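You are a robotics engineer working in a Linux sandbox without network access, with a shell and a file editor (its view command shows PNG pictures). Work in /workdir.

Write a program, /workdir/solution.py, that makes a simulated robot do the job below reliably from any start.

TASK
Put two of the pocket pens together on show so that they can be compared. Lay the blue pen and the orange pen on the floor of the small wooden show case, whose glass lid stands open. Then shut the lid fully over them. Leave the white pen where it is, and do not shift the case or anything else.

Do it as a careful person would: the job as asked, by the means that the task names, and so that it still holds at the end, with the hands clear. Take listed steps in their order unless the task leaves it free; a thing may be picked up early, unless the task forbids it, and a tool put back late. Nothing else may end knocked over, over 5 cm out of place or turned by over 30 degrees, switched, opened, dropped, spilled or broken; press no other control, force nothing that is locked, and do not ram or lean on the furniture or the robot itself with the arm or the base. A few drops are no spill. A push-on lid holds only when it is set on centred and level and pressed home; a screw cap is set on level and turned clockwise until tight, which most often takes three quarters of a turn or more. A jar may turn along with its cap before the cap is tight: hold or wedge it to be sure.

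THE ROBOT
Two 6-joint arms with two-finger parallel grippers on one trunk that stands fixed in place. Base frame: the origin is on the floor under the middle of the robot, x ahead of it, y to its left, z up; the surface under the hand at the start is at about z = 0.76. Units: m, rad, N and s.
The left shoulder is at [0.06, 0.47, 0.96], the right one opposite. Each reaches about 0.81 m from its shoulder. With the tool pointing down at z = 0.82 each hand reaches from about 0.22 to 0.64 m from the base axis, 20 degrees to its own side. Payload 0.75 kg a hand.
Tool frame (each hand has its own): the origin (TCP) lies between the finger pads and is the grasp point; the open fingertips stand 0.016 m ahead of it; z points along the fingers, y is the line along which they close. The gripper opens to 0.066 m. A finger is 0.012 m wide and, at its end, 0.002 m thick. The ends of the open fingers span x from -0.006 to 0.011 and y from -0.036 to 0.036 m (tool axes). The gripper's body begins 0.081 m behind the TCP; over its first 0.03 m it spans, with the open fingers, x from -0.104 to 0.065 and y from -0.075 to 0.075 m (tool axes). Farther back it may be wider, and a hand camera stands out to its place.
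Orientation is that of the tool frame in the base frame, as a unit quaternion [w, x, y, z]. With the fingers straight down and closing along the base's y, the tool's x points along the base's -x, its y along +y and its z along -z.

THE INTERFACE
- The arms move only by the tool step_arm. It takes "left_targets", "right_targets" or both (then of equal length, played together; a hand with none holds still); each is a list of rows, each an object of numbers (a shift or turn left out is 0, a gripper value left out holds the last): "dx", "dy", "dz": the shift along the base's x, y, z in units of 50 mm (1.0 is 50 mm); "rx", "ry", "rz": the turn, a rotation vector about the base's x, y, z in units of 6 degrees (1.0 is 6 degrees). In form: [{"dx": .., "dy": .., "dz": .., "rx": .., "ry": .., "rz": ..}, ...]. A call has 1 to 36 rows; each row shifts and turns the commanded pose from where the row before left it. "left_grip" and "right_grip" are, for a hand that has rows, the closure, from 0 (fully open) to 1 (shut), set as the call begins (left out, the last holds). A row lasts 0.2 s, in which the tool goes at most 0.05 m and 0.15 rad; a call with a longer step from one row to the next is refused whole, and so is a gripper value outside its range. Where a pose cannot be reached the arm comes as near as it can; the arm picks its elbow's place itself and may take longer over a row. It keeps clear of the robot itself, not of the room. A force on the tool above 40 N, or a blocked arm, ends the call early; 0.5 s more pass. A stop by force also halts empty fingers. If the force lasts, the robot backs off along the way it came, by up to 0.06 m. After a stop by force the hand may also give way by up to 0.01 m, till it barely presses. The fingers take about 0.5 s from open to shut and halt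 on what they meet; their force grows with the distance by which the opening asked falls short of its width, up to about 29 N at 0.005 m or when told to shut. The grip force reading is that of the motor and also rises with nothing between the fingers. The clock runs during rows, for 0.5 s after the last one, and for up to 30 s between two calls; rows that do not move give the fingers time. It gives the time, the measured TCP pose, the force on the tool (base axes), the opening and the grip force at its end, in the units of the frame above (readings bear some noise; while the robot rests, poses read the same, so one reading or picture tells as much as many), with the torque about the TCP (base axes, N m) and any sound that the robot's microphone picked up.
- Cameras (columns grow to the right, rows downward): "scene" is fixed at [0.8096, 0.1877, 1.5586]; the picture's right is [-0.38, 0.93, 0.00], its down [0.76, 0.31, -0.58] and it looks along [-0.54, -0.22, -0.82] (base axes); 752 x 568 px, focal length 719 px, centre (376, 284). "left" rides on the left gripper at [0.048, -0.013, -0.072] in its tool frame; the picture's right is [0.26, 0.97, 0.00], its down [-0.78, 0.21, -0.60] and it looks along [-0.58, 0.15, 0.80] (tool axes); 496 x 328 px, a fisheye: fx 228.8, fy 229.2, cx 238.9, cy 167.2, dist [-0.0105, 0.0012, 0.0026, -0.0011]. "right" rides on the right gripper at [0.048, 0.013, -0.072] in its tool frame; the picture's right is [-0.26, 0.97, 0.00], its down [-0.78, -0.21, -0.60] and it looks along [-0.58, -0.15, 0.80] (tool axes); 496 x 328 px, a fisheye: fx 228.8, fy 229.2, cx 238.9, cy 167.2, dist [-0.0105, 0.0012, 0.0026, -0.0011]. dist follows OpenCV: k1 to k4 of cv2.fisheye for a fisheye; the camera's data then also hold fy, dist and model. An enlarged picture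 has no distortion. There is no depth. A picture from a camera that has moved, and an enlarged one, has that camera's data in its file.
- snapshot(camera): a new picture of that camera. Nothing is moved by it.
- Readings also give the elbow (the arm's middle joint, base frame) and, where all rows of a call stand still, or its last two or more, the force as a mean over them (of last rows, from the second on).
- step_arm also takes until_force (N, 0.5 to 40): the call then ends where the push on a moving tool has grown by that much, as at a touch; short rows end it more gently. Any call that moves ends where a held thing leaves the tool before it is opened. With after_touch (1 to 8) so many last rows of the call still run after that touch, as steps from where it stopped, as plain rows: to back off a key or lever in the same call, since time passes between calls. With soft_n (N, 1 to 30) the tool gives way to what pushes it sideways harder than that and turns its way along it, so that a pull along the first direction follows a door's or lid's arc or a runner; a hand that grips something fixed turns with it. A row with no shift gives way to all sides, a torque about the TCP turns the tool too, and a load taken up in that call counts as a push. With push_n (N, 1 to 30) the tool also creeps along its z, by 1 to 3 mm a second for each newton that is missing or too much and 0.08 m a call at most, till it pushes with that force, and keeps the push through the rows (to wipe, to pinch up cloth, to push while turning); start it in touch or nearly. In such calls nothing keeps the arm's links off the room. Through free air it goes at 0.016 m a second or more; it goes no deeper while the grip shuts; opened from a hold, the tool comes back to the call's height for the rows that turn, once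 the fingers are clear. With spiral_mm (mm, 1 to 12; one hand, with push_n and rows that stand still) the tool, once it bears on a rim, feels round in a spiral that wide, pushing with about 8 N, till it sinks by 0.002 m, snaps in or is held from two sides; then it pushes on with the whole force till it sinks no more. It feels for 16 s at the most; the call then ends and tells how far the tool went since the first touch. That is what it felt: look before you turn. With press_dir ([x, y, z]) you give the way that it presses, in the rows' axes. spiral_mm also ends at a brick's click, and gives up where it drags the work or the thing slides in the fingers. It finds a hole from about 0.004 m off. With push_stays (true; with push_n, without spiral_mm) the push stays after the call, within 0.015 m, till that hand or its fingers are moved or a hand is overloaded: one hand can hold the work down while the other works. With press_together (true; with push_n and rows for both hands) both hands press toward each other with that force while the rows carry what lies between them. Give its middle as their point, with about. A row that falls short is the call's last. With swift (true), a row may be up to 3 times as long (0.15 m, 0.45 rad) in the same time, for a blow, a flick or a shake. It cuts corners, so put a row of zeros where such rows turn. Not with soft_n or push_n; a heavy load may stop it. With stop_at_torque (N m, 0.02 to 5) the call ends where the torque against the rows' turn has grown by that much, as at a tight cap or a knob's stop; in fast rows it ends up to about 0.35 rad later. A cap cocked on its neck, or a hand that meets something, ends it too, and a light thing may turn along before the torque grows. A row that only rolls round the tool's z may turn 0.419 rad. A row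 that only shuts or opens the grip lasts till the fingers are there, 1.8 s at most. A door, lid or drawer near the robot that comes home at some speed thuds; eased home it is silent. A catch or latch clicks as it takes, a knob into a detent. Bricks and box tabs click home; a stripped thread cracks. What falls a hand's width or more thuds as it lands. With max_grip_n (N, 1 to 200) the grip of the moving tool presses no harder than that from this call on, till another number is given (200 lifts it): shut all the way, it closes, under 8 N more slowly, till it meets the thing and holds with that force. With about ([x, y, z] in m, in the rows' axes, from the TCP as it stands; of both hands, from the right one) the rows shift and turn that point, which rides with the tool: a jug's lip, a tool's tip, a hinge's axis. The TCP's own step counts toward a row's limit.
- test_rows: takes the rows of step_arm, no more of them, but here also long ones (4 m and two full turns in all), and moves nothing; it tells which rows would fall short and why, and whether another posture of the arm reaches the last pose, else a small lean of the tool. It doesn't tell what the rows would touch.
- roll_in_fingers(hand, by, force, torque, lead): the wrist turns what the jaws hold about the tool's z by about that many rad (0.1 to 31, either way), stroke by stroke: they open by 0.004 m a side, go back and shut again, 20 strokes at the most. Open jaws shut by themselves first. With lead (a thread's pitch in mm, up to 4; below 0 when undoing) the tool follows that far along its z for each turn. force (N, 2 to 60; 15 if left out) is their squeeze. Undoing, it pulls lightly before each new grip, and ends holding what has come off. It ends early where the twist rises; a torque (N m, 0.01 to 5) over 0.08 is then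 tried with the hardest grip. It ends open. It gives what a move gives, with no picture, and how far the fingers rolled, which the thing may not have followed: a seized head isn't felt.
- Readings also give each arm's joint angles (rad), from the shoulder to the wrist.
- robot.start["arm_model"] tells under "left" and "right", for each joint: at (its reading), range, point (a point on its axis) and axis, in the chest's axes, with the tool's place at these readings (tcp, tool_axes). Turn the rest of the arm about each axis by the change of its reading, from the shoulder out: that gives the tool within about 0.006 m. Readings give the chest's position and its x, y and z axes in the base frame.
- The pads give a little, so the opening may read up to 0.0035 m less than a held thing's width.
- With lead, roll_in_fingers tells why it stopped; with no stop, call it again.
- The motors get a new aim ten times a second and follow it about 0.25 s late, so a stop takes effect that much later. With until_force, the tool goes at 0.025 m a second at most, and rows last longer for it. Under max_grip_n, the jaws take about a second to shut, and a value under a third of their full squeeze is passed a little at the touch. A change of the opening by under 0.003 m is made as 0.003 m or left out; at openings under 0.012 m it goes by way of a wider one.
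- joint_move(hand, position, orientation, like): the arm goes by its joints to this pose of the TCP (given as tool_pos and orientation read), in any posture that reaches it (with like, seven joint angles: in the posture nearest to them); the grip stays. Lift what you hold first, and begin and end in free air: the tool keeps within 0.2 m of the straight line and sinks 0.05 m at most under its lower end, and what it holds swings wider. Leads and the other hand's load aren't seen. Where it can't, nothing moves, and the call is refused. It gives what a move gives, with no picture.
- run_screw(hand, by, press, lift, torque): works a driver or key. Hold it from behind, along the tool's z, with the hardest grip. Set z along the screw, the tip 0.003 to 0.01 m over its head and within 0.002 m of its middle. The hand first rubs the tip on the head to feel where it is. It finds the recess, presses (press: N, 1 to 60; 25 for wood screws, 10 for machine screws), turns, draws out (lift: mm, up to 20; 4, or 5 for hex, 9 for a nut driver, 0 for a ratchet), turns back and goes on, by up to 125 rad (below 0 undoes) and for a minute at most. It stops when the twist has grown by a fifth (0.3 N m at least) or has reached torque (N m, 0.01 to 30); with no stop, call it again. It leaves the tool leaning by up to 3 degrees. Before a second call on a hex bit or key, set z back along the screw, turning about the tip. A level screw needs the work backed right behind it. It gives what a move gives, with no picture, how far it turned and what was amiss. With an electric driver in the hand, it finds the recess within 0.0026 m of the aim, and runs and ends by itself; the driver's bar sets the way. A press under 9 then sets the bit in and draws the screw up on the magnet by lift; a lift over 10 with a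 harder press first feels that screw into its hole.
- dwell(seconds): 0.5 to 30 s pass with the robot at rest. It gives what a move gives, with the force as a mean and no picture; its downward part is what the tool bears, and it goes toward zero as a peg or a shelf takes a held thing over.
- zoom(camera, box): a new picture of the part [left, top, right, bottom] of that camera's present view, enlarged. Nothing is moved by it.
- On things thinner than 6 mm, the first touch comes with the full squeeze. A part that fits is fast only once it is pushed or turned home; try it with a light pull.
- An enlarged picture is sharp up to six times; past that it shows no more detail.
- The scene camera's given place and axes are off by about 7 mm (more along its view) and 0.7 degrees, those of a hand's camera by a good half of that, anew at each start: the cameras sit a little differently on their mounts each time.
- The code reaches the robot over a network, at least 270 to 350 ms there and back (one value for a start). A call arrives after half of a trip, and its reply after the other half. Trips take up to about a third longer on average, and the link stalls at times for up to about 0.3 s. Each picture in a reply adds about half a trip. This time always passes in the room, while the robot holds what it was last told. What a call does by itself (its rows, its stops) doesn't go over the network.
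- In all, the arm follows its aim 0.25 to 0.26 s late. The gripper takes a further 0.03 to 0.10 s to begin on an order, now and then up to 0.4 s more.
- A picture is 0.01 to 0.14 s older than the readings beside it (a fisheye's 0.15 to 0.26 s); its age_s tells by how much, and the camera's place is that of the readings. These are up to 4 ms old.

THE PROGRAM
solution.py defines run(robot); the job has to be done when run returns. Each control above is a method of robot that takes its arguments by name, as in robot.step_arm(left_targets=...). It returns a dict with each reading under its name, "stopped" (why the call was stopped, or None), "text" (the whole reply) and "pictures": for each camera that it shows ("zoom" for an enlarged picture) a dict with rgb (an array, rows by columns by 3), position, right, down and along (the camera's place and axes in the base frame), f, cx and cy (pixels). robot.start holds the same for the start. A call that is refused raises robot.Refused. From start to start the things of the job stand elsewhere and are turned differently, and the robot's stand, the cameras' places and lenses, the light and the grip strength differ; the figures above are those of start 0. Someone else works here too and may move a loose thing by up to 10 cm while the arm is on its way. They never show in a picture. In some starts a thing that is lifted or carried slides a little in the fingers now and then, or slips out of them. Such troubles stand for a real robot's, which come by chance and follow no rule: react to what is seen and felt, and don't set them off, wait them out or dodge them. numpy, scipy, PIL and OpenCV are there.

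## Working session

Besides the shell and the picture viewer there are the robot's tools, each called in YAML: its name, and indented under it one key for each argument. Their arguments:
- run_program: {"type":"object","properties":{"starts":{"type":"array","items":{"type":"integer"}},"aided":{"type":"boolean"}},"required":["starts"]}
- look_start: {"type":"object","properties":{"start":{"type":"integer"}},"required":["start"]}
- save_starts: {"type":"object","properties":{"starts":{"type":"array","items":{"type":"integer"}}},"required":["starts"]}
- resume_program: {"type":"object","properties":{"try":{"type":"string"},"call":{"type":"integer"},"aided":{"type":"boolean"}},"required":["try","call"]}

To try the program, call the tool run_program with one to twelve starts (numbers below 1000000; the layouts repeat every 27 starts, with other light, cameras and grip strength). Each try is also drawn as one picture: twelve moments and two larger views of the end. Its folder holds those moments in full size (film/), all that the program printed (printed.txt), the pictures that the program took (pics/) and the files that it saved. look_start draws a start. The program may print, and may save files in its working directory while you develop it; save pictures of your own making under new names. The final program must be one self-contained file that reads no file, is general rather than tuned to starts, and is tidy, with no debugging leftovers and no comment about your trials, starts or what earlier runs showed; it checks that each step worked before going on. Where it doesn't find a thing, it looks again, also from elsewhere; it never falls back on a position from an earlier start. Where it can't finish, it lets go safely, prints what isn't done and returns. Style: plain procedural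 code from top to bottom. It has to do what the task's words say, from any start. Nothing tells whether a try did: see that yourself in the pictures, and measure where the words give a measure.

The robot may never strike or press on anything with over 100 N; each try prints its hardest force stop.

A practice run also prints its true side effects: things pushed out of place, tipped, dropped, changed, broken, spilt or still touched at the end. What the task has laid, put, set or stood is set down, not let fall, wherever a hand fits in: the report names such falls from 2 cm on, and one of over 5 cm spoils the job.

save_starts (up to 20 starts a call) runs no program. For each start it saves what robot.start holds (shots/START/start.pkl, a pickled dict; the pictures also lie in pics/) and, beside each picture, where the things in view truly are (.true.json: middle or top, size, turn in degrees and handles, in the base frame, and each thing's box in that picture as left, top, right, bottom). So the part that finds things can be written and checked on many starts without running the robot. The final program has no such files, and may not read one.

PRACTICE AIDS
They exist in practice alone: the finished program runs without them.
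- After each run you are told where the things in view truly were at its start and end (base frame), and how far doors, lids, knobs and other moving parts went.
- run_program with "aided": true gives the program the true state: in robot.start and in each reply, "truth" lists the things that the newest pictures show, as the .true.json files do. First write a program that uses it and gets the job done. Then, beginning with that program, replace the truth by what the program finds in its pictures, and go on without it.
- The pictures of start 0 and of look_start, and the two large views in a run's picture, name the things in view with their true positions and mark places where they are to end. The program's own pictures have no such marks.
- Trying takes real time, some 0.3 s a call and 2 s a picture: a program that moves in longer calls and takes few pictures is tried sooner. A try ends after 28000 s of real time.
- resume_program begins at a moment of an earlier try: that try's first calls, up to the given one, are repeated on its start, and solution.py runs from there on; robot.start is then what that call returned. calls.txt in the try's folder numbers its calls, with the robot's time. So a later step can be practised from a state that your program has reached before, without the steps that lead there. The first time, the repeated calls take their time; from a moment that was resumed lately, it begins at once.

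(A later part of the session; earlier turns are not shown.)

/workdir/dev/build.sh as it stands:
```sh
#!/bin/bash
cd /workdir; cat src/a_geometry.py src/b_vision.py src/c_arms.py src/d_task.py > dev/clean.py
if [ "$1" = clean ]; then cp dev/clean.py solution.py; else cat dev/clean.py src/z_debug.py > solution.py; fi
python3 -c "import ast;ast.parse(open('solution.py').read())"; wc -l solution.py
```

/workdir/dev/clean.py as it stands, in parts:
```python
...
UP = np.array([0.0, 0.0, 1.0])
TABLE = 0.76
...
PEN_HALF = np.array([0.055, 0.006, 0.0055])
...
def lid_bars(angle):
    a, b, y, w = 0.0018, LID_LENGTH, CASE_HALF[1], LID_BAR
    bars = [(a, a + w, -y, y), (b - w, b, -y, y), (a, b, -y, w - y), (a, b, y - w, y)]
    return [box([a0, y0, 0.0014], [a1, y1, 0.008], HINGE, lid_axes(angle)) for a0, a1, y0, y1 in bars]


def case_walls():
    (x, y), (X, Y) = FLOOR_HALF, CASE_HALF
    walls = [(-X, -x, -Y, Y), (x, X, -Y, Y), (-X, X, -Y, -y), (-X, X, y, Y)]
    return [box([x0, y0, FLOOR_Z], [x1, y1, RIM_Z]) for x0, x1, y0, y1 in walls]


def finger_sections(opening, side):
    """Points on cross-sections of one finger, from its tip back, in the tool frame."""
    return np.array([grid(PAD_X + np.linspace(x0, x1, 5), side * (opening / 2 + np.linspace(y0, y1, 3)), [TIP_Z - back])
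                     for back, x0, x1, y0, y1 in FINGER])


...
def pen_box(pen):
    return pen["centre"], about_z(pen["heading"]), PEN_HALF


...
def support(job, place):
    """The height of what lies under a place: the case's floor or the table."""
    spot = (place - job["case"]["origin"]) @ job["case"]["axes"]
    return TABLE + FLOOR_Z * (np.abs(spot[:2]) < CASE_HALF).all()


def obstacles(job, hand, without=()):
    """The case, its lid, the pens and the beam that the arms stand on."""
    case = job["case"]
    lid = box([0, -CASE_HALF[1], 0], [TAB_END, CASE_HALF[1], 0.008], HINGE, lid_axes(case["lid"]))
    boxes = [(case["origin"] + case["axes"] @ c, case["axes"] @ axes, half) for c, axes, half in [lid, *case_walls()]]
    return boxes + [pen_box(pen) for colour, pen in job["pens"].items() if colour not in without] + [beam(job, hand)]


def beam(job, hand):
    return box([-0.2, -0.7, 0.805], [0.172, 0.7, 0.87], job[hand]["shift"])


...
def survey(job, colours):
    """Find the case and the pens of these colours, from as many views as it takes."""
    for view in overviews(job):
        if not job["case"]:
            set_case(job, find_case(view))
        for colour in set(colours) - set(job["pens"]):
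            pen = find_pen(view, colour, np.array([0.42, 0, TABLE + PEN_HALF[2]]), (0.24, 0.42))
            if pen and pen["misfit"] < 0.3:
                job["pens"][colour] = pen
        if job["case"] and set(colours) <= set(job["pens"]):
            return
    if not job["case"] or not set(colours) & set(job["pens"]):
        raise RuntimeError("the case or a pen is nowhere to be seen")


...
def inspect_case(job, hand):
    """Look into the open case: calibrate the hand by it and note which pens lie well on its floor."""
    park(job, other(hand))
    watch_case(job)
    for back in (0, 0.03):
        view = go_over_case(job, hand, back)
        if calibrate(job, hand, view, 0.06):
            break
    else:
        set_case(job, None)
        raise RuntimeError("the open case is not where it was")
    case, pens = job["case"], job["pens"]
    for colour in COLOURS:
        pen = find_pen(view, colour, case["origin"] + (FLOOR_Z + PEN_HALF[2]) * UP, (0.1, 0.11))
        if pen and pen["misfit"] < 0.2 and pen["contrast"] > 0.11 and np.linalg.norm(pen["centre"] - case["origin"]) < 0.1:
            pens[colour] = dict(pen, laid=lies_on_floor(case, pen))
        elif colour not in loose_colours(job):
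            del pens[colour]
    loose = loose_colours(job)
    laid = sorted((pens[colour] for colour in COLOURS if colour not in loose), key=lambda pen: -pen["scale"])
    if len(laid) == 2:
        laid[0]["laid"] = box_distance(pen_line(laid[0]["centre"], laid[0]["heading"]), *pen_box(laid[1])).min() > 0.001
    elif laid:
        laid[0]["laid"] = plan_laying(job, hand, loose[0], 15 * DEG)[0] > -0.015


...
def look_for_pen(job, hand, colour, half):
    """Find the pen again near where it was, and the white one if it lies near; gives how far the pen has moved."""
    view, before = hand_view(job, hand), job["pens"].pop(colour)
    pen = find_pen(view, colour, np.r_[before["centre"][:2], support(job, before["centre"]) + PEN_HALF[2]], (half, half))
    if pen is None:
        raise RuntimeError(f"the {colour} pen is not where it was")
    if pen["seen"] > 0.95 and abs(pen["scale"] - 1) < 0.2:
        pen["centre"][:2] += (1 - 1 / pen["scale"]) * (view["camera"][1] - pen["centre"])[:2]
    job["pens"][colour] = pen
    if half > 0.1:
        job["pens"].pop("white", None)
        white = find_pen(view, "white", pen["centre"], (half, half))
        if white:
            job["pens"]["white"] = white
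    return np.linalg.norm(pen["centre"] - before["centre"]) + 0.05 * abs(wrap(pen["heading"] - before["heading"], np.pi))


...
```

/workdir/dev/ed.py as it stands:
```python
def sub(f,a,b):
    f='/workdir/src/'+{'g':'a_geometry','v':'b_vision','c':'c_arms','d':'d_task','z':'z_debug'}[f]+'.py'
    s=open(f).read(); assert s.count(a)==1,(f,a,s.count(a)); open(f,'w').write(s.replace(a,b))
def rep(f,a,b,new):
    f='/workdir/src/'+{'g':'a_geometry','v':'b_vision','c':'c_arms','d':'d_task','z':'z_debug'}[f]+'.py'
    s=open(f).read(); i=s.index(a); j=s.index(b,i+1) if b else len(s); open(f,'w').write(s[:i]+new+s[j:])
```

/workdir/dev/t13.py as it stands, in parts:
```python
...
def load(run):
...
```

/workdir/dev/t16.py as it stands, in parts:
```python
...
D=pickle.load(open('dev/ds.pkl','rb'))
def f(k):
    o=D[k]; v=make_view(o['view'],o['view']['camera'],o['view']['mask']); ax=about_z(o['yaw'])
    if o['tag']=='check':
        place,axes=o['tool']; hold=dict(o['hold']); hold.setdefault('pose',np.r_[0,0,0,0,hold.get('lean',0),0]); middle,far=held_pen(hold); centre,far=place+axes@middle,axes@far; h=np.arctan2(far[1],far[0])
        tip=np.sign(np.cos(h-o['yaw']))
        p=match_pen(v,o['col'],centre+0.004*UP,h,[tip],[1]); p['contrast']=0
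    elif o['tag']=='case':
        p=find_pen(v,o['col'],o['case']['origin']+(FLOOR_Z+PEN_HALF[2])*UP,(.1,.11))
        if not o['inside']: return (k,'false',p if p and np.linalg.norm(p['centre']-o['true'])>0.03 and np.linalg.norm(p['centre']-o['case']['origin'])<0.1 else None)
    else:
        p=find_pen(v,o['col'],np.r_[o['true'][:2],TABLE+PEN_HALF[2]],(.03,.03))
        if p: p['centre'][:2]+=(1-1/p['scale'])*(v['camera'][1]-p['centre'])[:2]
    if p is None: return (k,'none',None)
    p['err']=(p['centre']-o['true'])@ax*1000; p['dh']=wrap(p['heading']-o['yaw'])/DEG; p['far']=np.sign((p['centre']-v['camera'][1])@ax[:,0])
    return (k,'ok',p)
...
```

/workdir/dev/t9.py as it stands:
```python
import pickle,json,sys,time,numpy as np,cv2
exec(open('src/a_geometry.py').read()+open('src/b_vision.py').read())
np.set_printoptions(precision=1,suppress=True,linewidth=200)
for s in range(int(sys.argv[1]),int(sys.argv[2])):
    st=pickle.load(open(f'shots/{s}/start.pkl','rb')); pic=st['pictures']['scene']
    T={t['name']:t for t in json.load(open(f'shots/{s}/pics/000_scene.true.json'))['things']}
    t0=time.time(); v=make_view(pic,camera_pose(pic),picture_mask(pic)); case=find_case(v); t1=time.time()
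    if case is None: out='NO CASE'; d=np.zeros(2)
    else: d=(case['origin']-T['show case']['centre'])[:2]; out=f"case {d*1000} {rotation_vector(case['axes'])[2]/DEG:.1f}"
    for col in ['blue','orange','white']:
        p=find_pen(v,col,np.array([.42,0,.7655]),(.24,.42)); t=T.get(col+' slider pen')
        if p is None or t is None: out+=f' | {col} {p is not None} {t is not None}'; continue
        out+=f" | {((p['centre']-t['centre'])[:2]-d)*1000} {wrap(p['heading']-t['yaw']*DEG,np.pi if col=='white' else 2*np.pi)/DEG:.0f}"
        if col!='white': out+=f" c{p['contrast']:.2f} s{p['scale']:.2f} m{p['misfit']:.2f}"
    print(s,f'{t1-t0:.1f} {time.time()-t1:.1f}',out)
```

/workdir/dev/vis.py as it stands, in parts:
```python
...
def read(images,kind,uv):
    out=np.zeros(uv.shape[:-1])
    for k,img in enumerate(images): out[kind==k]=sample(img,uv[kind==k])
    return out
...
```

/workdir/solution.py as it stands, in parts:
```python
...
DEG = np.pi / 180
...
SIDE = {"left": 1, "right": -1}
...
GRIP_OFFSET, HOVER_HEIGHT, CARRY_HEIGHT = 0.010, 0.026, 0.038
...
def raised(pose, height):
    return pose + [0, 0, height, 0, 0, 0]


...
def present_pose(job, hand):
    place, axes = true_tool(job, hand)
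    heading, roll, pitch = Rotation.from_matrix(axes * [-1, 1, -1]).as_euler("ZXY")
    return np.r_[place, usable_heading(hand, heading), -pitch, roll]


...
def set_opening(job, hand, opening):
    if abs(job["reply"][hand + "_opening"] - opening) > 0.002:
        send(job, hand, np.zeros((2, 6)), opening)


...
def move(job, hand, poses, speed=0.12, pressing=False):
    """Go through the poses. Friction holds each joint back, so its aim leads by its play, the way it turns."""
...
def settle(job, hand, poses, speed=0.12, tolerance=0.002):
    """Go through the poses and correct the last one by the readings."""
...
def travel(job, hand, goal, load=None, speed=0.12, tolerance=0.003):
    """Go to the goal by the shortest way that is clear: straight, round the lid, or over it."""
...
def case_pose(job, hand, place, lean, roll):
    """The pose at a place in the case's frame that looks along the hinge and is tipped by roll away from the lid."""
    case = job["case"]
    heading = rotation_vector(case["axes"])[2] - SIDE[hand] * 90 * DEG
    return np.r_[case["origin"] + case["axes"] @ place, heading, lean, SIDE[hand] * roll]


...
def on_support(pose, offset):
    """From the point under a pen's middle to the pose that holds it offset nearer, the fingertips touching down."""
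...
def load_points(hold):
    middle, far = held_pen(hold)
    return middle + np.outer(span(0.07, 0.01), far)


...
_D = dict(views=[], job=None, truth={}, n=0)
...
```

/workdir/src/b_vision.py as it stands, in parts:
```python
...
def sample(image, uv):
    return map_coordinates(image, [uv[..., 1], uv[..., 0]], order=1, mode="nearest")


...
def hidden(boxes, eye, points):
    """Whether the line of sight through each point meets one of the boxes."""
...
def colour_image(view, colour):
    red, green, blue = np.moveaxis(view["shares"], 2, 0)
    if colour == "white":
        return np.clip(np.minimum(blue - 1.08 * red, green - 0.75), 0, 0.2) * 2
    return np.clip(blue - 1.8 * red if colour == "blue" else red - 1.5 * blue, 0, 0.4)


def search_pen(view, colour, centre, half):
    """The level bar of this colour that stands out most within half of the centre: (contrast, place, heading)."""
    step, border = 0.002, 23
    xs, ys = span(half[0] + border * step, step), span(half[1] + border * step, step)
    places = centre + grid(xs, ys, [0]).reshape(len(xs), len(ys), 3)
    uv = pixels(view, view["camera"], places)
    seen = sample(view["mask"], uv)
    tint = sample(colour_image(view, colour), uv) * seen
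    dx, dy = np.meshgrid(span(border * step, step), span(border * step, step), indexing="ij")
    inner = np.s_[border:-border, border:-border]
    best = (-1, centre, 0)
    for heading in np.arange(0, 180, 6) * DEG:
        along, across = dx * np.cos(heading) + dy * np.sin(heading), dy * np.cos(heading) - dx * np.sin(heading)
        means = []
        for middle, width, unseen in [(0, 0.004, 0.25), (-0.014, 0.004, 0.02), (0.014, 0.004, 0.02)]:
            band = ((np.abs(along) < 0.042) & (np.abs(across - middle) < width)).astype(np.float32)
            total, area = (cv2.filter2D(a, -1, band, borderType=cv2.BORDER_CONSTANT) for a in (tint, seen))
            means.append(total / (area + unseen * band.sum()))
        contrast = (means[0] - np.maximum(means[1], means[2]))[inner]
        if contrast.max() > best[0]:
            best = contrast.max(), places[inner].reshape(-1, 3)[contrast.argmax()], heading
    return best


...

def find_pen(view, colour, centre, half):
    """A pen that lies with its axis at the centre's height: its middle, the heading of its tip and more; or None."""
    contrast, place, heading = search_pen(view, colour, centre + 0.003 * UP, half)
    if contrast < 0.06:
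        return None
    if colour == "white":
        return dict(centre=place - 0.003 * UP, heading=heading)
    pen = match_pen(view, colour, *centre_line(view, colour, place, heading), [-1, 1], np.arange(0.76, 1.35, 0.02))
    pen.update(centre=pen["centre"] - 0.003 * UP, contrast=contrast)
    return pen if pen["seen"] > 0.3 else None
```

```bash
cd /workdir; python3 - <<'E'
import sys; sys.path.insert(0,'dev')
from ed import *
sub('g','''def finger_sections(''','''def in_base_frame(case, boxes):
    return [(case["origin"] + case["axes"] @ centre, case["axes"] @ axes, half) for centre, axes, half in boxes]


def finger_sections(''')
sub('c','''    boxes = [(case["origin"] + case["axes"] @ c, case["axes"] @ axes, half) for c, axes, half in [lid, *case_walls()]]
    return boxes + [pen_box(pen) for colour, pen in job["pens"].items() if colour not in without] + [beam(job, hand)]
''','''    pens = [pen_box(pen) for colour, pen in job["pens"].items() if colour not in without]
    return in_base_frame(case, [lid, *case_walls()]) + pens + [beam(job, hand)]
''')
sub('v','''    return np.clip(blue - 1.8 * red if colour == "blue" else red - 1.5 * blue, 0, 0.4)
''','''    if colour == "blue":
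        return np.clip(blue - 1.8 * red, 0, 0.4)
    return np.clip(np.minimum(1.5 * red - green - 0.6 * blue - 0.1, 2 * red - 1), 0, 0.4)
''')
sub('v','''def search_pen(view, colour, centre, half):
    """The level bar of this colour that stands out most within half of the centre: (contrast, place, heading)."""
''','''def search_pen(view, colour, centre, half, case):
    """The level bar of this colour that stands out most within half of the centre: (contrast, place, heading).

    The case's frame is left out, since its wood can look like the orange pen.
    """
''')
sub('v','''    seen = sample(view["mask"], uv)
    tint = sample(colour_image(view, colour), uv) * seen
''','''    frame = in_base_frame(case, case_walls() + lid_bars(case["lid"])) if case else []
    on_frame = hidden([(c, axes, size + 0.002) for c, axes, size in frame], view["camera"][1], places.reshape(-1, 3))
    seen = sample(view["mask"], uv)
    tint = sample(colour_image(view, colour), uv) * seen * ~on_frame.reshape(seen.shape)
''')
sub('v','def find_pen(view, colour, centre, half):','def find_pen(view, colour, centre, half, case):')
sub('v','search_pen(view, colour, centre + 0.003 * UP, half)','search_pen(view, colour, centre + 0.003 * UP, half, case)')
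sub('d','(0.24, 0.42))','(0.24, 0.42), job["case"])')
sub('d','(0.1, 0.11))','(0.1, 0.11), case)')
sub('d','''    pen = find_pen(view, colour, np.r_[before["centre"][:2], support(job, before["centre"]) + PEN_HALF[2]], (half, half))
''','''    centre = np.r_[before["centre"][:2], support(job, before["centre"]) + PEN_HALF[2]]
    pen = find_pen(view, colour, centre, (half, half), job["case"])
''')
sub('d','pen["centre"], (half, half))','pen["centre"], (half, half), job["case"])')
s=open('dev/t16.py').read()
s=s.replace("(.1,.11))","(.1,.11),o['case'])").replace("(.03,.03))","(.13,.13),o['case'])").replace(">0.03 and",">0.06 and")
open('dev/t16.py','w').write(s)
E
dev/build.sh; python3 dev/t16.py; grep -n "find_pen\|search_pen" dev/t9.py dev/t10.py
```

```text
1185 solution.py
look_ blue 48 flips 0 along far [-1.7, -0.8, 0.8, 4.2, 5.9] near [-5.3, -3.6, 0.8, 2.6, 3.9] 
    scale [0.94, 0.98, 1.02, 1.05, 1.16] misfit [0.01, 0.02, 0.06, 0.13, 0.17] contrast [0.22, 0.23, 0.25, 0.27, 0.29]
look_ orange 110 flips 0 along far [-13.6, -5.9, -0.9, 2.7, 78.7] near [-3.9, -1.6, 1.2, 3.5, 9.9] 
    scale [0.94, 0.98, 1.02, 1.06, 1.34] misfit [0.0, 0.02, 0.08, 0.13, 0.25] contrast [0.14, 0.17, 0.23, 0.27, 0.32]
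check blue 62 flips 0 along far [-3.9, -3.7, -1.2, 2.1, 3.4] near [-6.9, -1.2, 1.8, 4.6, 5.4] 
    scale [1.0, 1.0, 1.0, 1.0, 1.0] misfit [0.01, 0.03, 0.05, 0.11, 0.17] contrast [0.0, 0.0, 0.0, 0.0, 0.0]
check orange 67 flips 0 along far [-16.1, -6.2, 0.2, 20.0, 31.5] near [-15.8, -14.2, 0.7, 2.6, 6.6] 
    scale [1.0, 1.0, 1.0, 1.0, 1.0] misfit [0.03, 0.05, 0.11, 0.54, 0.68] contrast [0.0, 0.0, 0.0, 0.0, 0.0]
case blue 85 flips 0 along far [-1.0, -0.0, 0.5, 1.5, 2.0] near [-2.0, -2.0, -1.0, -0.5, 0.0] 
    scale [0.98, 1.0, 1.0, 1.02, 1.04] misfit [0.01, 0.01, 0.02, 0.03, 0.04] contrast [0.12, 0.15, 0.17, 0.23, 0.25]
case orange 28 flips 0 along far [-0.5, 0.5, 1.1, 1.9, 2.0] near [-2.5, -2.3, -1.0, -0.4, -0.4] 
    scale [0.98, 0.98, 1.0, 1.01, 1.02] misfit [0.02, 0.02, 0.03, 0.05, 0.07] contrast [0.24, 0.25, 0.29, 0.32, 0.32]
none []
false 0 []
14 010_22:1blo(-5,-1,s1.16,m0.05) 008_19:9olo(78,11,s1.34,m0.25) 008_19:11olo(79,11,s1.34,m0.24) 010_24:40olo(-14,-1,s1.14,m0.02) 008_3:12och(-14,1,s1.00,m0.25) 008_6:12och(32,0,s1.00,m0.53) 008_7:13och(22,0,s1.00,m0.56) 008_8:13och(31,-0,s1.00,m0.65) 009_23:12och(-15,-0,s1.00,m0.28) 009_7:13och(23,-0,s1.00,m0.68) 010_11:13och(-16,-0,s1.00,m0.31) 010_13:12och(-15,-1,s1.00,m0.22) 010_22:24och(-16,2,s1.00,m0.65) 010_7:13och(28,-1,s1.00,m0.57)
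[]
dev/t9.py:11:        p=find_pen(v,col,np.array([.42,0,.7655]),(.24,.42)); t=T.get(col+' slider pen')
```

```bash
cd /workdir; for m in "red - 1.5 * blue" "1.5 * red - green - 0.6 * blue - 0.05" "red - 1.3 * blue" "np.maximum(red - 1.5 * blue, 1.6 * (red - green) - 0.2)"; do echo "== $m"; python3 - "$m" <<'E'
import sys,re
f='src/b_vision.py'; s=open(f).read()
s=re.sub(r'(1\.8 \* red, 0, 0\.4\)\n    return np\.clip\().*(, 0, 0\.4\))',lambda m:m[1]+sys.argv[1]+m[2],s); open(f,'w').write(s)
E
dev/build.sh >/dev/null; python3 dev/t16.py | grep -A1 -E "orange [0-9]|^false" | grep -v "^--"; done
```

```text
== red - 1.5 * blue
look_ orange 110 flips 0 along far [-11.4, -6.4, 0.5, 3.4, 6.4] near [-5.2, -2.3, 0.5, 2.9, 4.2] 
    scale [0.9, 0.96, 1.0, 1.04, 1.12] misfit [0.0, 0.02, 0.07, 0.12, 0.22] contrast [0.07, 0.11, 0.23, 0.27, 0.32]
check orange 67 flips 0 along far [-16.1, -7.1, -0.5, 3.6, 9.0] near [-3.0, -0.6, 1.1, 3.2, 6.6] 
    scale [1.0, 1.0, 1.0, 1.0, 1.0] misfit [0.02, 0.03, 0.07, 0.3, 0.65] contrast [0.0, 0.0, 0.0, 0.0, 0.0]
case orange 28 flips 0 along far [-0.5, 0.1, 0.9, 1.5, 1.5] near [-2.5, -2.2, -1.5, -0.1, 1.0] 
    scale [0.98, 0.98, 1.0, 1.02, 1.02] misfit [0.01, 0.02, 0.03, 0.06, 0.07] contrast [0.2, 0.23, 0.28, 0.32, 0.32]
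false 0 []
2 010_22:1blo(-5,-1,s1.16,m0.05) 010_22:24och(-16,2,s1.00,m0.64)
== 1.5 * red - green - 0.6 * blue - 0.05
look_ orange 110 flips 0 along far [-19.0, -11.6, -3.3, 0.8, 4.2] near [-3.4, -1.6, 2.2, 4.8, 23.8] 
    scale [0.96, 1.0, 1.03, 1.1, 1.18] misfit [0.0, 0.02, 0.08, 0.13, 0.15] contrast [0.16, 0.19, 0.24, 0.27, 0.32]
check orange 67 flips 0 along far [-7.4, -6.6, -0.7, 3.1, 4.7] near [-3.0, -0.4, 1.5, 3.3, 8.6] 
    scale [1.0, 1.0, 1.0, 1.0, 1.0] misfit [0.02, 0.04, 0.07, 0.19, 0.65] contrast [0.0, 0.0, 0.0, 0.0, 0.0]
case orange 28 flips 0 along far [-0.5, 0.1, 1.0, 1.1, 1.1] near [-2.0, -2.0, -1.0, -0.5, -0.0] 
    scale [1.0, 1.0, 1.02, 1.02, 1.04] misfit [0.01, 0.02, 0.03, 0.05, 0.07] contrast [0.26, 0.28, 0.3, 0.32, 0.32]
false 1 [(np.float32(0.06), np.float64(0.37))]
10 010_22:1blo(-5,-1,s1.16,m0.05) 008_19:9olo(-17,-0,s1.10,m0.11) 008_3:8olo(24,-5,s1.18,m0.07) 010_24:12olo(-15,-0,s1.10,m0.07) 010_24:17olo(-19,-0,s1.12,m0.08) 010_24:23olo(-16,-1,s1.10,m0.09) 010_24:29olo(-16,-1,s1.10,m0.08) 010_24:40olo(-13,-1,s1.14,m0.02) 010_24:55olo(-17,-1,s1.10,m0.08) 010_24:61olo(-19,-1,s1.12,m0.08)
== red - 1.3 * blue
look_ orange 110 flips 0 along far [-12.1, -5.9, -1.9, 2.2, 5.3] near [-3.0, -0.7, 1.1, 3.3, 4.3] 
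    scale [0.94, 0.98, 1.02, 1.06, 1.14] misfit [0.0, 0.02, 0.08, 0.12, 0.17] contrast [0.12, 0.16, 0.25, 0.27, 0.32]
check orange 67 flips 0 along far [-16.1, -7.1, -0.6, 2.2, 8.0] near [-3.0, -0.4, 1.5, 3.4, 6.6] 
    scale [1.0, 1.0, 1.0, 1.0, 1.0] misfit [0.02, 0.04, 0.06, 0.27, 0.68] contrast [0.0, 0.0, 0.0, 0.0, 0.0]
case orange 28 flips 0 along far [-0.0, 0.1, 1.0, 1.3, 1.6] near [-2.5, -1.8, -1.0, -0.1, 0.5] 
    scale [1.0, 1.0, 1.02, 1.02, 1.04] misfit [0.02, 0.02, 0.03, 0.05, 0.07] contrast [0.23, 0.25, 0.29, 0.32, 0.32]
false 1 [(np.float32(0.06), np.float64(0.06))]
2 010_22:1blo(-5,-1,s1.16,m0.05) 010_22:24och(-16,2,s1.00,m0.48)
== np.maximum(red - 1.5 * blue, 1.6 * (red - green) - 0.2)
look_ orange 110 flips 0 along far [-12.4, -5.7, 0.1, 3.4, 78.8] near [-3.9, -1.1, 0.5, 3.6, 3.8] 
    scale [0.92, 0.98, 1.0, 1.06, 1.34] misfit [0.0, 0.02, 0.07, 0.12, 0.26] contrast [0.11, 0.14, 0.23, 0.27, 0.32]
check orange 67 flips 0 along far [-16.1, -7.1, -0.6, 2.2, 9.0] near [-3.0, -0.6, 1.4, 3.2, 6.6] 
    scale [1.0, 1.0, 1.0, 1.0, 1.0] misfit [0.02, 0.04, 0.07, 0.17, 0.65] contrast [0.0, 0.0, 0.0, 0.0, 0.0]
case orange 28 flips 0 along far [-0.0, -0.0, 1.0, 1.0, 1.5] near [-2.8, -2.0, -1.5, -0.2, 0.1] 
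    scale [0.98, 1.0, 1.0, 1.02, 1.02] misfit [0.01, 0.02, 0.03, 0.05, 0.07] contrast [0.21, 0.23, 0.28, 0.32, 0.32]
false 0 []
5 010_22:1blo(-5,-1,s1.16,m0.05) 008_19:8olo(79,11,s1.34,m0.26) 008_19:9olo(77,11,s1.34,m0.25) 008_19:11olo(78,11,s1.34,m0.24) 010_22:24och(-16,2,s1.00,m0.49)
```

```bash
cd /workdir; python3 - <<'E'
import sys; sys.path.insert(0,'dev')
from ed import *
rep('v','''    if colour == "blue":
        return np.clip(blue''','\n\ndef search_pen','''    return np.clip(blue - 1.8 * red if colour == "blue" else red - 1.3 * blue, 0, 0.4)
''')
sub('d','pen["contrast"] > 0.11','pen["contrast"] > 0.09')
s=open('dev/t9.py').read(); print(s)
open('dev/t16.py','a').write('''print([(D[k]['run'][:3]+D[k]['run'][9:],D[k]['i'],round(p['err'][0]),round(float(p['misfit']),2),round((D[k]['true'][2]-TABLE)*1000)) for k,s,p in R if s=='ok' and D[k]['tag']=='check' and (p['misfit']>.22 or abs(p['err'][0])>6)])\n''')
E
dev/build.sh; python3 dev/t16.py | tail -1
```

```text
import pickle,json,sys,time,numpy as np,cv2
exec(open('src/a_geometry.py').read()+open('src/b_vision.py').read())
np.set_printoptions(precision=1,suppress=True,linewidth=200)
for s in range(int(sys.argv[1]),int(sys.argv[2])):
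    st=pickle.load(open(f'shots/{s}/start.pkl','rb')); pic=st['pictures']['scene']
    T={t['name']:t for t in json.load(open(f'shots/{s}/pics/000_scene.true.json'))['things']}
    t0=time.time(); v=make_view(pic,camera_pose(pic),picture_mask(pic)); case=find_case(v); t1=time.time()
    if case is None: out='NO CASE'; d=np.zeros(2)
    else: d=(case['origin']-T['show case']['centre'])[:2]; out=f"case {d*1000} {rotation_vector(case['axes'])[2]/DEG:.1f}"
    for col in ['blue','orange','white']:
        p=find_pen(v,col,np.array([.42,0,.7655]),(.24,.42)); t=T.get(col+' slider pen')
        if p is None or t is None: out+=f' | {col} {p is not None} {t is not None}'; continue
        out+=f" | {((p['centre']-t['centre'])[:2]-d)*1000} {wrap(p['heading']-t['yaw']*DEG,np.pi if col=='white' else 2*np.pi)/DEG:.0f}"
        if col!='white': out+=f" c{p['contrast']:.2f} s{p['scale']:.2f} m{p['misfit']:.2f}"
    print(s,f'{t1-t0:.1f} {time.time()-t1:.1f}',out)

1183 solution.py
[('00819', 15, -6, 0.04, 36), ('00819', 16, -7, 0.03, 39), ('00819', 17, -7, 0.02, 12), ('0084', 10, 3, 0.27, 43), ('0087', 11, -7, 0.07, 45), ('0087', 12, -7, 0.11, 50), ('0087', 13, -7, 0.03, 14), ('0100', 11, -5, 0.27, 40), ('0100', 12, 2, 0.38, 40), ('0100', 13, 8, 0.33, 12), ('01022', 3, -7, 0.1, 44), ('01022', 14, -7, 0.06, 46), ('01022', 24, -16, 0.48, 42), ('01022', 25, 1, 0.68, 48), ('01022', 26, 2, 0.59, 48), ('01022', 27, 3, 0.47, 49), ('01110', 10, 7, 0.08, 39)]
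```

```bash
cd /workdir; sed -i "s/(.24,.42)); t=T/(.24,.42),case); t=T/" dev/t9.py; python3 dev/t9.py 0 40 > dev/o9.txt; grep -c . dev/o9.txt; grep -E "NO CASE|False|blue|orange" dev/o9.txt; python3 - <<'E'
import re,numpy as np
A=[]
for l in open('dev/o9.txt'):
    p=l.split('|')[1:3]
    for q in p:
        m=re.search(r'\[(.*?)\] (\S+) c(\S+) s(\S+) m(\S+)',q); A.append([*map(float,m[1].split()),*map(float,m.groups()[1:])])
A=np.array(A); print(np.abs(A).max(0),A.min(0))
E
cat > dev/mkdrop.py <<'E'
"""dev only: solution.py = debug build + a staged drop, to exercise the recovery"""
import pickle,sys
S={}
for a in sys.argv[1:]:
    s,col,x,y,h=a.split(','); st=pickle.load(open(f'shots/{s}/start.pkl','rb'))
    S[str(st['left_tool_pos'])]=(col,float(x)/1000,float(y)/1000,float(h))
open('solution.py','a').write(f'''
_S={S!r}
_lay=lay_in_case
def lay_in_case(job, hand, colour):
    sc=_S.get(str(job['robot'].start['left_tool_pos']))
    if not sc or sc[0]!=colour or _D.get('dropped'): return _lay(job, hand, colour)
    _D['dropped']=True; hold=job[hand]['hold']
    settle(job, hand, [raised(hold['pose'], CARRY_HEIGHT)], 0.05, 0.003)
    spot=case_pose(job, hand, [sc[1], SIDE[hand]*sc[2], 0], hold['pose'][4], 0); spot[3]+=SIDE[hand]*sc[3]*DEG
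    travel(job, hand, raised(on_support(spot, hold['offset']), CARRY_HEIGHT), load_points(hold), 0.08, 0.003)
    set_opening(job, hand, 0.02); move(job, hand, [raised(present_pose(job, hand), 0.02)]); set_opening(job, hand, 0)
    raise RuntimeError('staged drop')
''')
E
dev/build.sh; python3 dev/mkdrop.py 12,blue,-20,45,0 15,blue,-20,70,20 16,blue,-20,100,0 17,orange,-5,0,35 18,orange,-10,50,40 20,blue,-50,20,10; python3 - <<'E'
import pickle
for s in (12,): print(pickle.load(open(f'/workdir/shots/{s}/start.pkl','rb'))['left_tool_pos'], pickle.load(open('/workdir/runs/011_start12/calls.pkl','rb'))[0]['left_tool_pos'])
E
```

```text
40
[12.3   7.8   4.    0.31  1.12  0.19] [-12.3   -7.8   -4.     0.13   0.76   0.03]
1183 solution.py
[0.3192, 0.1525, 1.0468] [0.3192, 0.1525, 1.0468]
```

run_program:
  starts: [12,15,16,17,18,20]
  aided: true

```text
start 12: the program ran to its end; ended at 491 s after 319 calls; force stops 0; side effects: none; picture: runs/013_start12/film.png
truly, at the start (base frame, m): blue slider pen middle [0.482, 0.216, 0.765], turned -129.0 degrees; show case floor top [0.445, 0.05, 0.766], turned -90.0 degrees; orange slider pen middle [0.358, -0.158, 0.765], turned -54.0 degrees; show case lid middle [0.516, 0.05, 0.843], turned to 100.0 degrees (shut 0.0, open 100.0); orange pen thumb slider middle [0.364, -0.167, 0.772], slid to 0.0 (shut 0.0, open 0.008); show case middle [0.445, 0.05, 0.773], turned -90.0 degrees; blue pen thumb slider middle [0.476, 0.208, 0.772], slid to 0.0 (shut 0.0, open 0.008); white slider pen middle [0.443, 0.29, 0.765], turned 0.0 degrees; white pen thumb slider middle [0.453, 0.29, 0.772], slid to 0.0 (shut 0.0, open 0.008); carabiner gate middle [0.556, -0.33, 0.767], turned to -0.0 degrees (shut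 0.0, open 32.0); steel carabiner middle [0.569, -0.329, 0.767], turned -82.0 degrees; capsule cap middle [0.57, -0.397, 0.802], turned -90.0 degrees
truly, at the end (base frame, m): blue slider pen middle [0.41, 0.067, 0.781], turned -89.0 degrees; show case floor top [0.45, 0.043, 0.766], turned -89.0 degrees; orange slider pen middle [0.358, -0.158, 0.765], turned -54.0 degrees; show case lid middle [0.521, 0.044, 0.843], turned to 100.0 degrees (shut 0.0, open 100.0); white slider pen middle [0.443, 0.29, 0.765], turned 0.0 degrees; white pen thumb slider middle [0.453, 0.29, 0.772], slid to 0.0 (shut 0.0, open 0.008); orange pen thumb slider middle [0.364, -0.167, 0.772], slid to 0.0 (shut 0.0, open 0.008); capsule cap middle [0.57, -0.397, 0.802], turned -90.0 degrees; pill capsule middle [0.57, -0.397, 0.782], turned -90.0 degrees; carabiner gate middle [0.556, -0.33, 0.767], turned to -0.0 degrees (shut 0.0, open 32.0); steel carabiner middle [0.569, -0.329, 0.767], turned -82.0 degrees; yellow fob light middle [0.567, -0.439, 0.768], turned -29.0 degrees; felt tray middle [0.615, -0.382, 0.768], turned -90.0 degrees; pocket scale middle [0.622, 0.448, 0.769], turned -93.0 degrees; show case middle [0.45, 0.043, 0.773], turned -89.0 degrees; brass whistle middle [0.64, -0.449, 0.769], turned -6.0 degrees
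truly, parts that move: show case lid turns from 0 (shut) to 100 (open) degrees: 100 at the start, 100 to 100 on the way, 100 at the end; orange pen thumb slider slides from 0 (shut) to 8 (open) mm: 0 at the start, 0 to 0 on the way, 0 at the end; blue pen thumb slider slides from 0 (shut) to 8 (open) mm: 0 at the start, 0 to 0 on the way, 0 at the end; white pen thumb slider slides from 0 (shut) to 8 (open) mm: 0 at the start, 0 to 0 on the way, 0 at the end; carabiner gate turns from 0 (shut) to 32 (open) degrees: -0 at the start, -0 to -0 on the way, -0 at the end; tare key slides from 0 (shut) to 2 (open) mm: -0 at the start, -0 to -0 on the way, -0 at the end; scale power key slides from 0 (shut) to 2 (open) mm: -0 at the start, -0 to -0 on the way, -0 at the end; lifting lever turns from 0 (shut) to 38 (open) degrees: -0 at the start, -0 to -0 on the way, -0 at the end
Trying again: staged drop
Trying again: the fingers came down on something beside the blue pen
Trying again: the fingers came down on something beside the blue pen
Trying again: the fingers came down on something beside the blue pen
Trying again: the fingers came down on something beside the blue pen
Trying again: the fingers came down on something beside the blue pen
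Trying again: the fingers came down on something beside the blue pen
Trying again: the fingers came down on something beside the blue pen
Trying again: the fingers came down on something beside the blue pen
Trying again: the fingers came down on something beside the blue pen
Trying again: the fingers came down on something beside the blue pen
Trying again: the fingers came down on something beside the blue pen
Trying again: the fingers came down on something beside the blue pen
Not done: the blue pen is not on the case's floor; the orange pen is not on the case's floor; the lid is not shut

start 15: the program ran to its end; ended at 337 s after 127 calls; force stops 0; side effects: none; picture: runs/013_start15/film.png
truly, at the start (base frame, m): blue slider pen middle [0.312, 0.1, 0.765], turned -173.0 degrees; show case floor top [0.38, -0.069, 0.766], turned -90.0 degrees; orange slider pen middle [0.426, -0.246, 0.765], turned -121.0 degrees; show case lid middle [0.451, -0.069, 0.843], turned to 100.0 degrees (shut 0.0, open 100.0); blue pen thumb slider middle [0.302, 0.099, 0.772], slid to 0.0 (shut 0.0, open 0.008); show case middle [0.38, -0.069, 0.773], turned -90.0 degrees; white pen thumb slider middle [0.388, 0.171, 0.772], slid to 0.0 (shut 0.0, open 0.008); orange pen thumb slider middle [0.421, -0.255, 0.772], slid to 0.0 (shut 0.0, open 0.008); white slider pen middle [0.378, 0.171, 0.765], turned 0.0 degrees; tare key middle [0.576, 0.116, 0.777], slid to -0.0 (shut 0.0, open 0.002); scale power key middle [0.58, 0.184, 0.777], slid to -0.0 (shut 0.0, open 0.002)
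truly, at the end (base frame, m): blue slider pen middle [0.365, 0.002, 0.791], turned -70.0 degrees; show case floor top [0.38, -0.069, 0.766], turned -90.0 degrees; orange slider pen middle [0.426, -0.246, 0.765], turned -121.0 degrees; show case lid middle [0.451, -0.069, 0.843], turned to 100.0 degrees (shut 0.0, open 100.0); orange pen thumb slider middle [0.421, -0.255, 0.772], slid to 0.0 (shut 0.0, open 0.008); white pen thumb slider middle [0.388, 0.171, 0.772], slid to 0.0 (shut 0.0, open 0.008); white slider pen middle [0.378, 0.171, 0.765], turned 0.0 degrees; digital caliper middle [0.582, 0.391, 0.763], turned -88.0 degrees; show case middle [0.38, -0.069, 0.773], turned -90.0 degrees; scale power key middle [0.58, 0.184, 0.777], slid to -0.0 (shut 0.0, open 0.002); blue pen thumb slider middle [0.368, -0.008, 0.798], slid to 0.0 (shut 0.0, open 0.008); check weight middle [0.645, 0.24, 0.772], turned -90.0 degrees; tare key middle [0.576, 0.116, 0.777], slid to -0.0 (shut 0.0, open 0.002)
truly, parts that move: show case lid turns from 0 (shut) to 100 (open) degrees: 100 at the start, 100 to 100 on the way, 100 at the end; blue pen thumb slider slides from 0 (shut) to 8 (open) mm: 0 at the start, 0 to 0 on the way, 0 at the end; white pen thumb slider slides from 0 (shut) to 8 (open) mm: 0 at the start, 0 to 0 on the way, 0 at the end; orange pen thumb slider slides from 0 (shut) to 8 (open) mm: 0 at the start, 0 to 0 on the way, 0 at the end; tare key slides from 0 (shut) to 2 (open) mm: -0 at the start, -0 to -0 on the way, -0 at the end; scale power key slides from 0 (shut) to 2 (open) mm: -0 at the start, -0 to -0 on the way, -0 at the end; caliper slider slides from 0 (shut) to 150 (open) mm: -0 at the start, -0 to -0 on the way, -0 at the end
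Trying again: staged drop
Not done: the blue pen is not on the case's floor; the orange pen is not on the case's floor; the lid is not shut

start 16: the program ran to its end; ended at 256 s after 143 calls; force stops 0; side effects: none; picture: runs/013_start16/film.png
truly, at the start (base frame, m): blue slider pen middle [0.333, 0.14, 0.765], turned -159.0 degrees; show case floor top [0.38, 0.026, 0.766], turned -90.0 degrees; orange slider pen middle [0.453, -0.192, 0.765], turned -90.0 degrees; show case lid middle [0.451, 0.026, 0.843], turned to 100.0 degrees (shut 0.0, open 100.0); orange pen thumb slider middle [0.453, -0.202, 0.772], slid to 0.0 (shut 0.0, open 0.008); blue pen thumb slider middle [0.323, 0.136, 0.772], slid to 0.0 (shut 0.0, open 0.008); show case middle [0.38, 0.026, 0.773], turned -90.0 degrees; white pen thumb slider middle [0.388, 0.266, 0.772], slid to 0.0 (shut 0.0, open 0.008); white slider pen middle [0.378, 0.266, 0.765], turned 0.0 degrees; capsule cap middle [0.57, -0.297, 0.802], turned -90.0 degrees; steel carabiner middle [0.569, -0.229, 0.767], turned -82.0 degrees; pill capsule middle [0.57, -0.297, 0.782], turned -90.0 degrees; yellow fob light middle [0.567, -0.339, 0.768], turned -29.0 degrees; felt tray middle [0.615, -0.282, 0.768], turned -90.0 degrees; brass whistle middle [0.64, -0.349, 0.769], turned -6.0 degrees
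truly, at the end (base frame, m): blue slider pen middle [0.354, 0.028, 0.772], turned -90.0 degrees; show case floor top [0.378, 0.026, 0.766], turned -90.0 degrees; orange slider pen middle [0.399, 0.025, 0.772], turned -92.0 degrees; show case lid middle [0.377, 0.026, 0.79], turned to -0.0 degrees (shut 0.0, open 100.0); white pen thumb slider middle [0.388, 0.266, 0.772], slid to 0.0 (shut 0.0, open 0.008); white slider pen middle [0.378, 0.266, 0.765], turned 0.0 degrees; capsule cap middle [0.57, -0.297, 0.802], turned -90.0 degrees; pill capsule middle [0.57, -0.297, 0.782], turned -90.0 degrees; yellow fob light middle [0.567, -0.339, 0.768], turned -29.0 degrees; steel carabiner middle [0.569, -0.229, 0.767], turned -82.0 degrees; felt tray middle [0.615, -0.282, 0.768], turned -90.0 degrees; test pad middle [0.612, -0.468, 0.764], turned -93.0 degrees; brass whistle middle [0.64, -0.349, 0.769], turned -6.0 degrees; show case middle [0.378, 0.026, 0.773], turned -90.0 degrees; blue pen thumb slider middle [0.348, 0.018, 0.769], slid to 0.0 (shut 0.0, open 0.008); orange pen thumb slider middle [0.393, 0.015, 0.769], slid to 0.0 (shut 0.0, open 0.008)
truly, parts that move: show case lid turns from 0 (shut) to 100 (open) degrees: 100 at the start, -0 to 100 on the way, -0 at the end; orange pen thumb slider slides from 0 (shut) to 8 (open) mm: 0 at the start, 0 to 0.2 on the way, 0 at the end; blue pen thumb slider slides from 0 (shut) to 8 (open) mm: 0 at the start, 0 to 0 on the way, 0 at the end; white pen thumb slider slides from 0 (shut) to 8 (open) mm: 0 at the start, 0 to 0 on the way, 0 at the end; carabiner gate turns from 0 (shut) to 32 (open) degrees: -0 at the start, -0 to -0 on the way, -0 at the end; fob light button slides from 0 (shut) to 2 (open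) mm: -0 at the start, -0 to -0 on the way, -0 at the end; turntable key slides from 0 (shut) to 2 (open) mm: -0 at the start, -0 to -0 on the way, -0 at the end
Trying again: staged drop
Trying again: the right arm was stopped: stopped in row 9 (right hand): the held thing left the tool; the commanded pose is now the measured one
Both pens lie in the case and its lid is shut.

start 17: the program ran to its end; ended at 180 s after 83 calls; force stops 0; side effects: none; picture: runs/013_start17/film.png
truly, at the start (base frame, m): blue slider pen middle [0.326, 0.101, 0.765], turned 57.0 degrees; show case floor top [0.432, 0.05, 0.766], turned -90.0 degrees; orange slider pen middle [0.303, -0.14, 0.765], turned -101.0 degrees; show case lid middle [0.503, 0.05, 0.843], turned to 100.0 degrees (shut 0.0, open 100.0); orange pen thumb slider middle [0.301, -0.15, 0.772], slid to 0.0 (shut 0.0, open 0.008); show case middle [0.432, 0.05, 0.773], turned -90.0 degrees; blue pen thumb slider middle [0.332, 0.11, 0.772], slid to 0.0 (shut 0.0, open 0.008); white pen thumb slider middle [0.44, 0.29, 0.772], slid to 0.0 (shut 0.0, open 0.008); white slider pen middle [0.43, 0.29, 0.765], turned 0.0 degrees; carabiner gate middle [0.556, -0.33, 0.767], turned to -0.0 degrees (shut 0.0, open 32.0); steel carabiner middle [0.569, -0.329, 0.767], turned -82.0 degrees; capsule cap middle [0.57, -0.397, 0.802], turned -90.0 degrees; pill capsule middle [0.57, -0.397, 0.782], turned -90.0 degrees
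truly, at the end (base frame, m): blue slider pen middle [0.405, 0.049, 0.771], turned 90.0 degrees; show case floor top [0.432, 0.05, 0.766], turned -90.0 degrees; orange slider pen middle [0.303, -0.14, 0.765], turned -101.0 degrees; show case lid middle [0.503, 0.05, 0.843], turned to 100.0 degrees (shut 0.0, open 100.0); white slider pen middle [0.43, 0.29, 0.765], turned 0.0 degrees; capsule cap middle [0.57, -0.397, 0.802], turned -90.0 degrees; orange pen thumb slider middle [0.301, -0.15, 0.772], slid to 0.0 (shut 0.0, open 0.008); pill capsule middle [0.57, -0.397, 0.782], turned -90.0 degrees; carabiner gate middle [0.556, -0.33, 0.767], turned to -0.0 degrees (shut 0.0, open 32.0); steel carabiner middle [0.569, -0.329, 0.767], turned -82.0 degrees; yellow fob light middle [0.567, -0.439, 0.768], turned -29.0 degrees; blue pen thumb slider middle [0.399, 0.059, 0.775], slid to 0.0 (shut 0.0, open 0.008); felt tray middle [0.615, -0.382, 0.768], turned -90.0 degrees; show case middle [0.432, 0.05, 0.773], turned -90.0 degrees; pocket scale middle [0.622, 0.448, 0.769], turned -93.0 degrees; brass whistle middle [0.64, -0.449, 0.769], turned -6.0 degrees
truly, parts that move: show case lid turns from 0 (shut) to 100 (open) degrees: 100 at the start, 100 to 100 on the way, 100 at the end; orange pen thumb slider slides from 0 (shut) to 8 (open) mm: 0 at the start, 0 to 0 on the way, 0 at the end; blue pen thumb slider slides from 0 (shut) to 8 (open) mm: 0 at the start, 0 to 0.1 on the way, 0 at the end; white pen thumb slider slides from 0 (shut) to 8 (open) mm: 0 at the start, 0 to 0 on the way, 0 at the end; carabiner gate turns from 0 (shut) to 32 (open) degrees: -0 at the start, -0 to -0 on the way, -0 at the end; turntable key slides from 0 (shut) to 2 (open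) mm: -0 at the start, -0 to -0 on the way, -0 at the end; turntable platter turns from 0 (shut) to 360 (open) degrees: -0 at the start, -0 to -0 on the way, -0 at the end
Trying again: the right hand can't get at the orange pen
Trying again: the right hand can't get at the orange pen
Trying again: the right hand can't get at the orange pen
Trying again: the right hand can't get at the orange pen
Trying again: the right hand can't get at the orange pen
Trying again: the right hand can't get at the orange pen
Trying again: the right hand can't get at the orange pen
Trying again: the right hand can't get at the orange pen
Trying again: the right hand can't get at the orange pen
Trying again: the right hand can't get at the orange pen
Trying again: the right hand can't get at the orange pen
Trying again: the right hand can't get at the orange pen
Not done: the orange pen is not on the case's floor; the lid is not shut

start 18: the program ran to its end; ended at 465 s after 265 calls; force stops 0; side effects: none; picture: runs/013_start18/film.png
truly, at the start (base frame, m): blue slider pen middle [0.51, 0.139, 0.765], turned -24.0 degrees; show case floor top [0.43, -0.05, 0.766], turned -90.0 degrees; orange slider pen middle [0.409, -0.194, 0.765], turned 33.0 degrees; show case lid middle [0.501, -0.05, 0.843], turned to 100.0 degrees (shut 0.0, open 100.0); orange pen thumb slider middle [0.418, -0.189, 0.772], slid to 0.0 (shut 0.0, open 0.008); white pen thumb slider middle [0.438, 0.19, 0.772], slid to 0.0 (shut 0.0, open 0.008); white slider pen middle [0.428, 0.19, 0.765], turned 0.0 degrees; show case middle [0.43, -0.05, 0.773], turned -90.0 degrees; blue pen thumb slider middle [0.52, 0.135, 0.772], slid to 0.0 (shut 0.0, open 0.008); carabiner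 gate middle [0.606, -0.33, 0.767], turned to -0.0 degrees (shut 0.0, open 32.0); steel carabiner middle [0.619, -0.329, 0.767], turned -82.0 degrees; capsule cap middle [0.62, -0.397, 0.802], turned -90.0 degrees
truly, at the end (base frame, m): blue slider pen middle [0.425, -0.054, 0.771], turned -90.0 degrees; show case floor top [0.427, -0.051, 0.766], turned -90.0 degrees; orange slider pen middle [0.388, -0.041, 0.772], turned 95.0 degrees; show case lid middle [0.426, -0.051, 0.79], turned to -0.0 degrees (shut 0.0, open 100.0); white pen thumb slider middle [0.438, 0.19, 0.772], slid to 0.0 (shut 0.0, open 0.008); white slider pen middle [0.428, 0.19, 0.765], turned 0.0 degrees; capsule cap middle [0.62, -0.397, 0.802], turned -90.0 degrees; carabiner gate middle [0.606, -0.33, 0.767], turned to -0.0 degrees (shut 0.0, open 32.0); pill capsule middle [0.62, -0.397, 0.782], turned -90.0 degrees; blue pen thumb slider middle [0.425, -0.064, 0.778], slid to 0.0 (shut 0.0, open 0.008); steel carabiner middle [0.619, -0.329, 0.767], turned -82.0 degrees; yellow fob light middle [0.617, -0.439, 0.768], turned -29.0 degrees; show case middle [0.427, -0.051, 0.773], turned -90.0 degrees; orange pen thumb slider middle [0.381, -0.031, 0.769], slid to 0.0 (shut 0.0, open 0.008); felt tray middle [0.665, -0.382, 0.768], turned -90.0 degrees
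truly, parts that move: show case lid turns from 0 (shut) to 100 (open) degrees: 100 at the start, -0 to 100 on the way, -0 at the end; orange pen thumb slider slides from 0 (shut) to 8 (open) mm: 0 at the start, 0 to 0 on the way, 0 at the end; white pen thumb slider slides from 0 (shut) to 8 (open) mm: 0 at the start, 0 to 0 on the way, 0 at the end; blue pen thumb slider slides from 0 (shut) to 8 (open) mm: 0 at the start, 0 to 0.7 on the way, 0 at the end; carabiner gate turns from 0 (shut) to 32 (open) degrees: -0 at the start, -0 to -0 on the way, -0 at the end; tare key slides from 0 (shut) to 2 (open) mm: -0 at the start, -0 to -0 on the way, -0 at the end; scale power key slides from 0 (shut) to 2 (open) mm: -0 at the start, -0 to -0 on the way, -0 at the end; fob light button slides from 0 (shut) to 2 (open) mm: -0 at the start, -0 to -0 on the way, -0 at the end
Trying again: staged drop
Trying again: the hand came down on something in the case
Trying again: the right arm was stopped: stopped in row 3 (right hand): the held thing left the tool; the commanded pose is now the measured one
Both pens lie in the case and its lid is shut.

start 20: the program ran to its end; ended at 236 s after 127 calls; force stops 0; side effects: none; picture: runs/013_start20/film.png
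truly, at the start (base frame, m): blue slider pen middle [0.336, 0.194, 0.765], turned 10.0 degrees; show case floor top [0.38, 0.056, 0.766], turned -90.0 degrees; orange slider pen middle [0.43, -0.186, 0.765], turned 110.0 degrees; show case lid middle [0.451, 0.056, 0.843], turned to 100.0 degrees (shut 0.0, open 100.0); orange pen thumb slider middle [0.426, -0.176, 0.772], slid to 0.0 (shut 0.0, open 0.008); show case middle [0.38, 0.056, 0.773], turned -90.0 degrees; blue pen thumb slider middle [0.346, 0.195, 0.772], slid to 0.0 (shut 0.0, open 0.008); white pen thumb slider middle [0.388, 0.296, 0.772], slid to 0.0 (shut 0.0, open 0.008); white slider pen middle [0.378, 0.296, 0.765], turned 0.0 degrees
truly, at the end (base frame, m): blue slider pen middle [0.358, 0.057, 0.772], turned -90.0 degrees; show case floor top [0.38, 0.056, 0.766], turned -90.0 degrees; orange slider pen middle [0.407, 0.063, 0.771], turned 89.0 degrees; show case lid middle [0.379, 0.056, 0.79], turned to -0.0 degrees (shut 0.0, open 100.0); white pen thumb slider middle [0.388, 0.296, 0.772], slid to 0.0 (shut 0.0, open 0.008); white slider pen middle [0.378, 0.296, 0.765], turned 0.0 degrees; capsule cap middle [0.57, -0.497, 0.802], turned -90.0 degrees; tare key middle [0.576, 0.316, 0.777], slid to -0.0 (shut 0.0, open 0.002); steel carabiner middle [0.569, -0.429, 0.767], turned -82.0 degrees; pill capsule middle [0.57, -0.497, 0.782], turned -90.0 degrees; orange pen thumb slider middle [0.407, 0.073, 0.778], slid to 0.0 (shut 0.0, open 0.008); pocket scale middle [0.622, 0.348, 0.769], turned -93.0 degrees; yellow fob light middle [0.567, -0.539, 0.768], turned -29.0 degrees; show case middle [0.38, 0.056, 0.773], turned -90.0 degrees; felt tray middle [0.615, -0.482, 0.768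], turned -90.0 degrees; blue pen thumb slider middle [0.352, 0.046, 0.769], slid to 0.0 (shut 0.0, open 0.008)
truly, parts that move: show case lid turns from 0 (shut) to 100 (open) degrees: 100 at the start, -0 to 100 on the way, -0 at the end; orange pen thumb slider slides from 0 (shut) to 8 (open) mm: 0 at the start, 0 to 0 on the way, 0 at the end; blue pen thumb slider slides from 0 (shut) to 8 (open) mm: 0 at the start, 0 to 0 on the way, 0 at the end; white pen thumb slider slides from 0 (shut) to 8 (open) mm: 0 at the start, 0 to 0 on the way, 0 at the end; tare key slides from 0 (shut) to 2 (open) mm: -0 at the start, -0 to -0 on the way, -0 at the end
Trying again: staged drop
Both pens lie in the case and its lid is shut.
```

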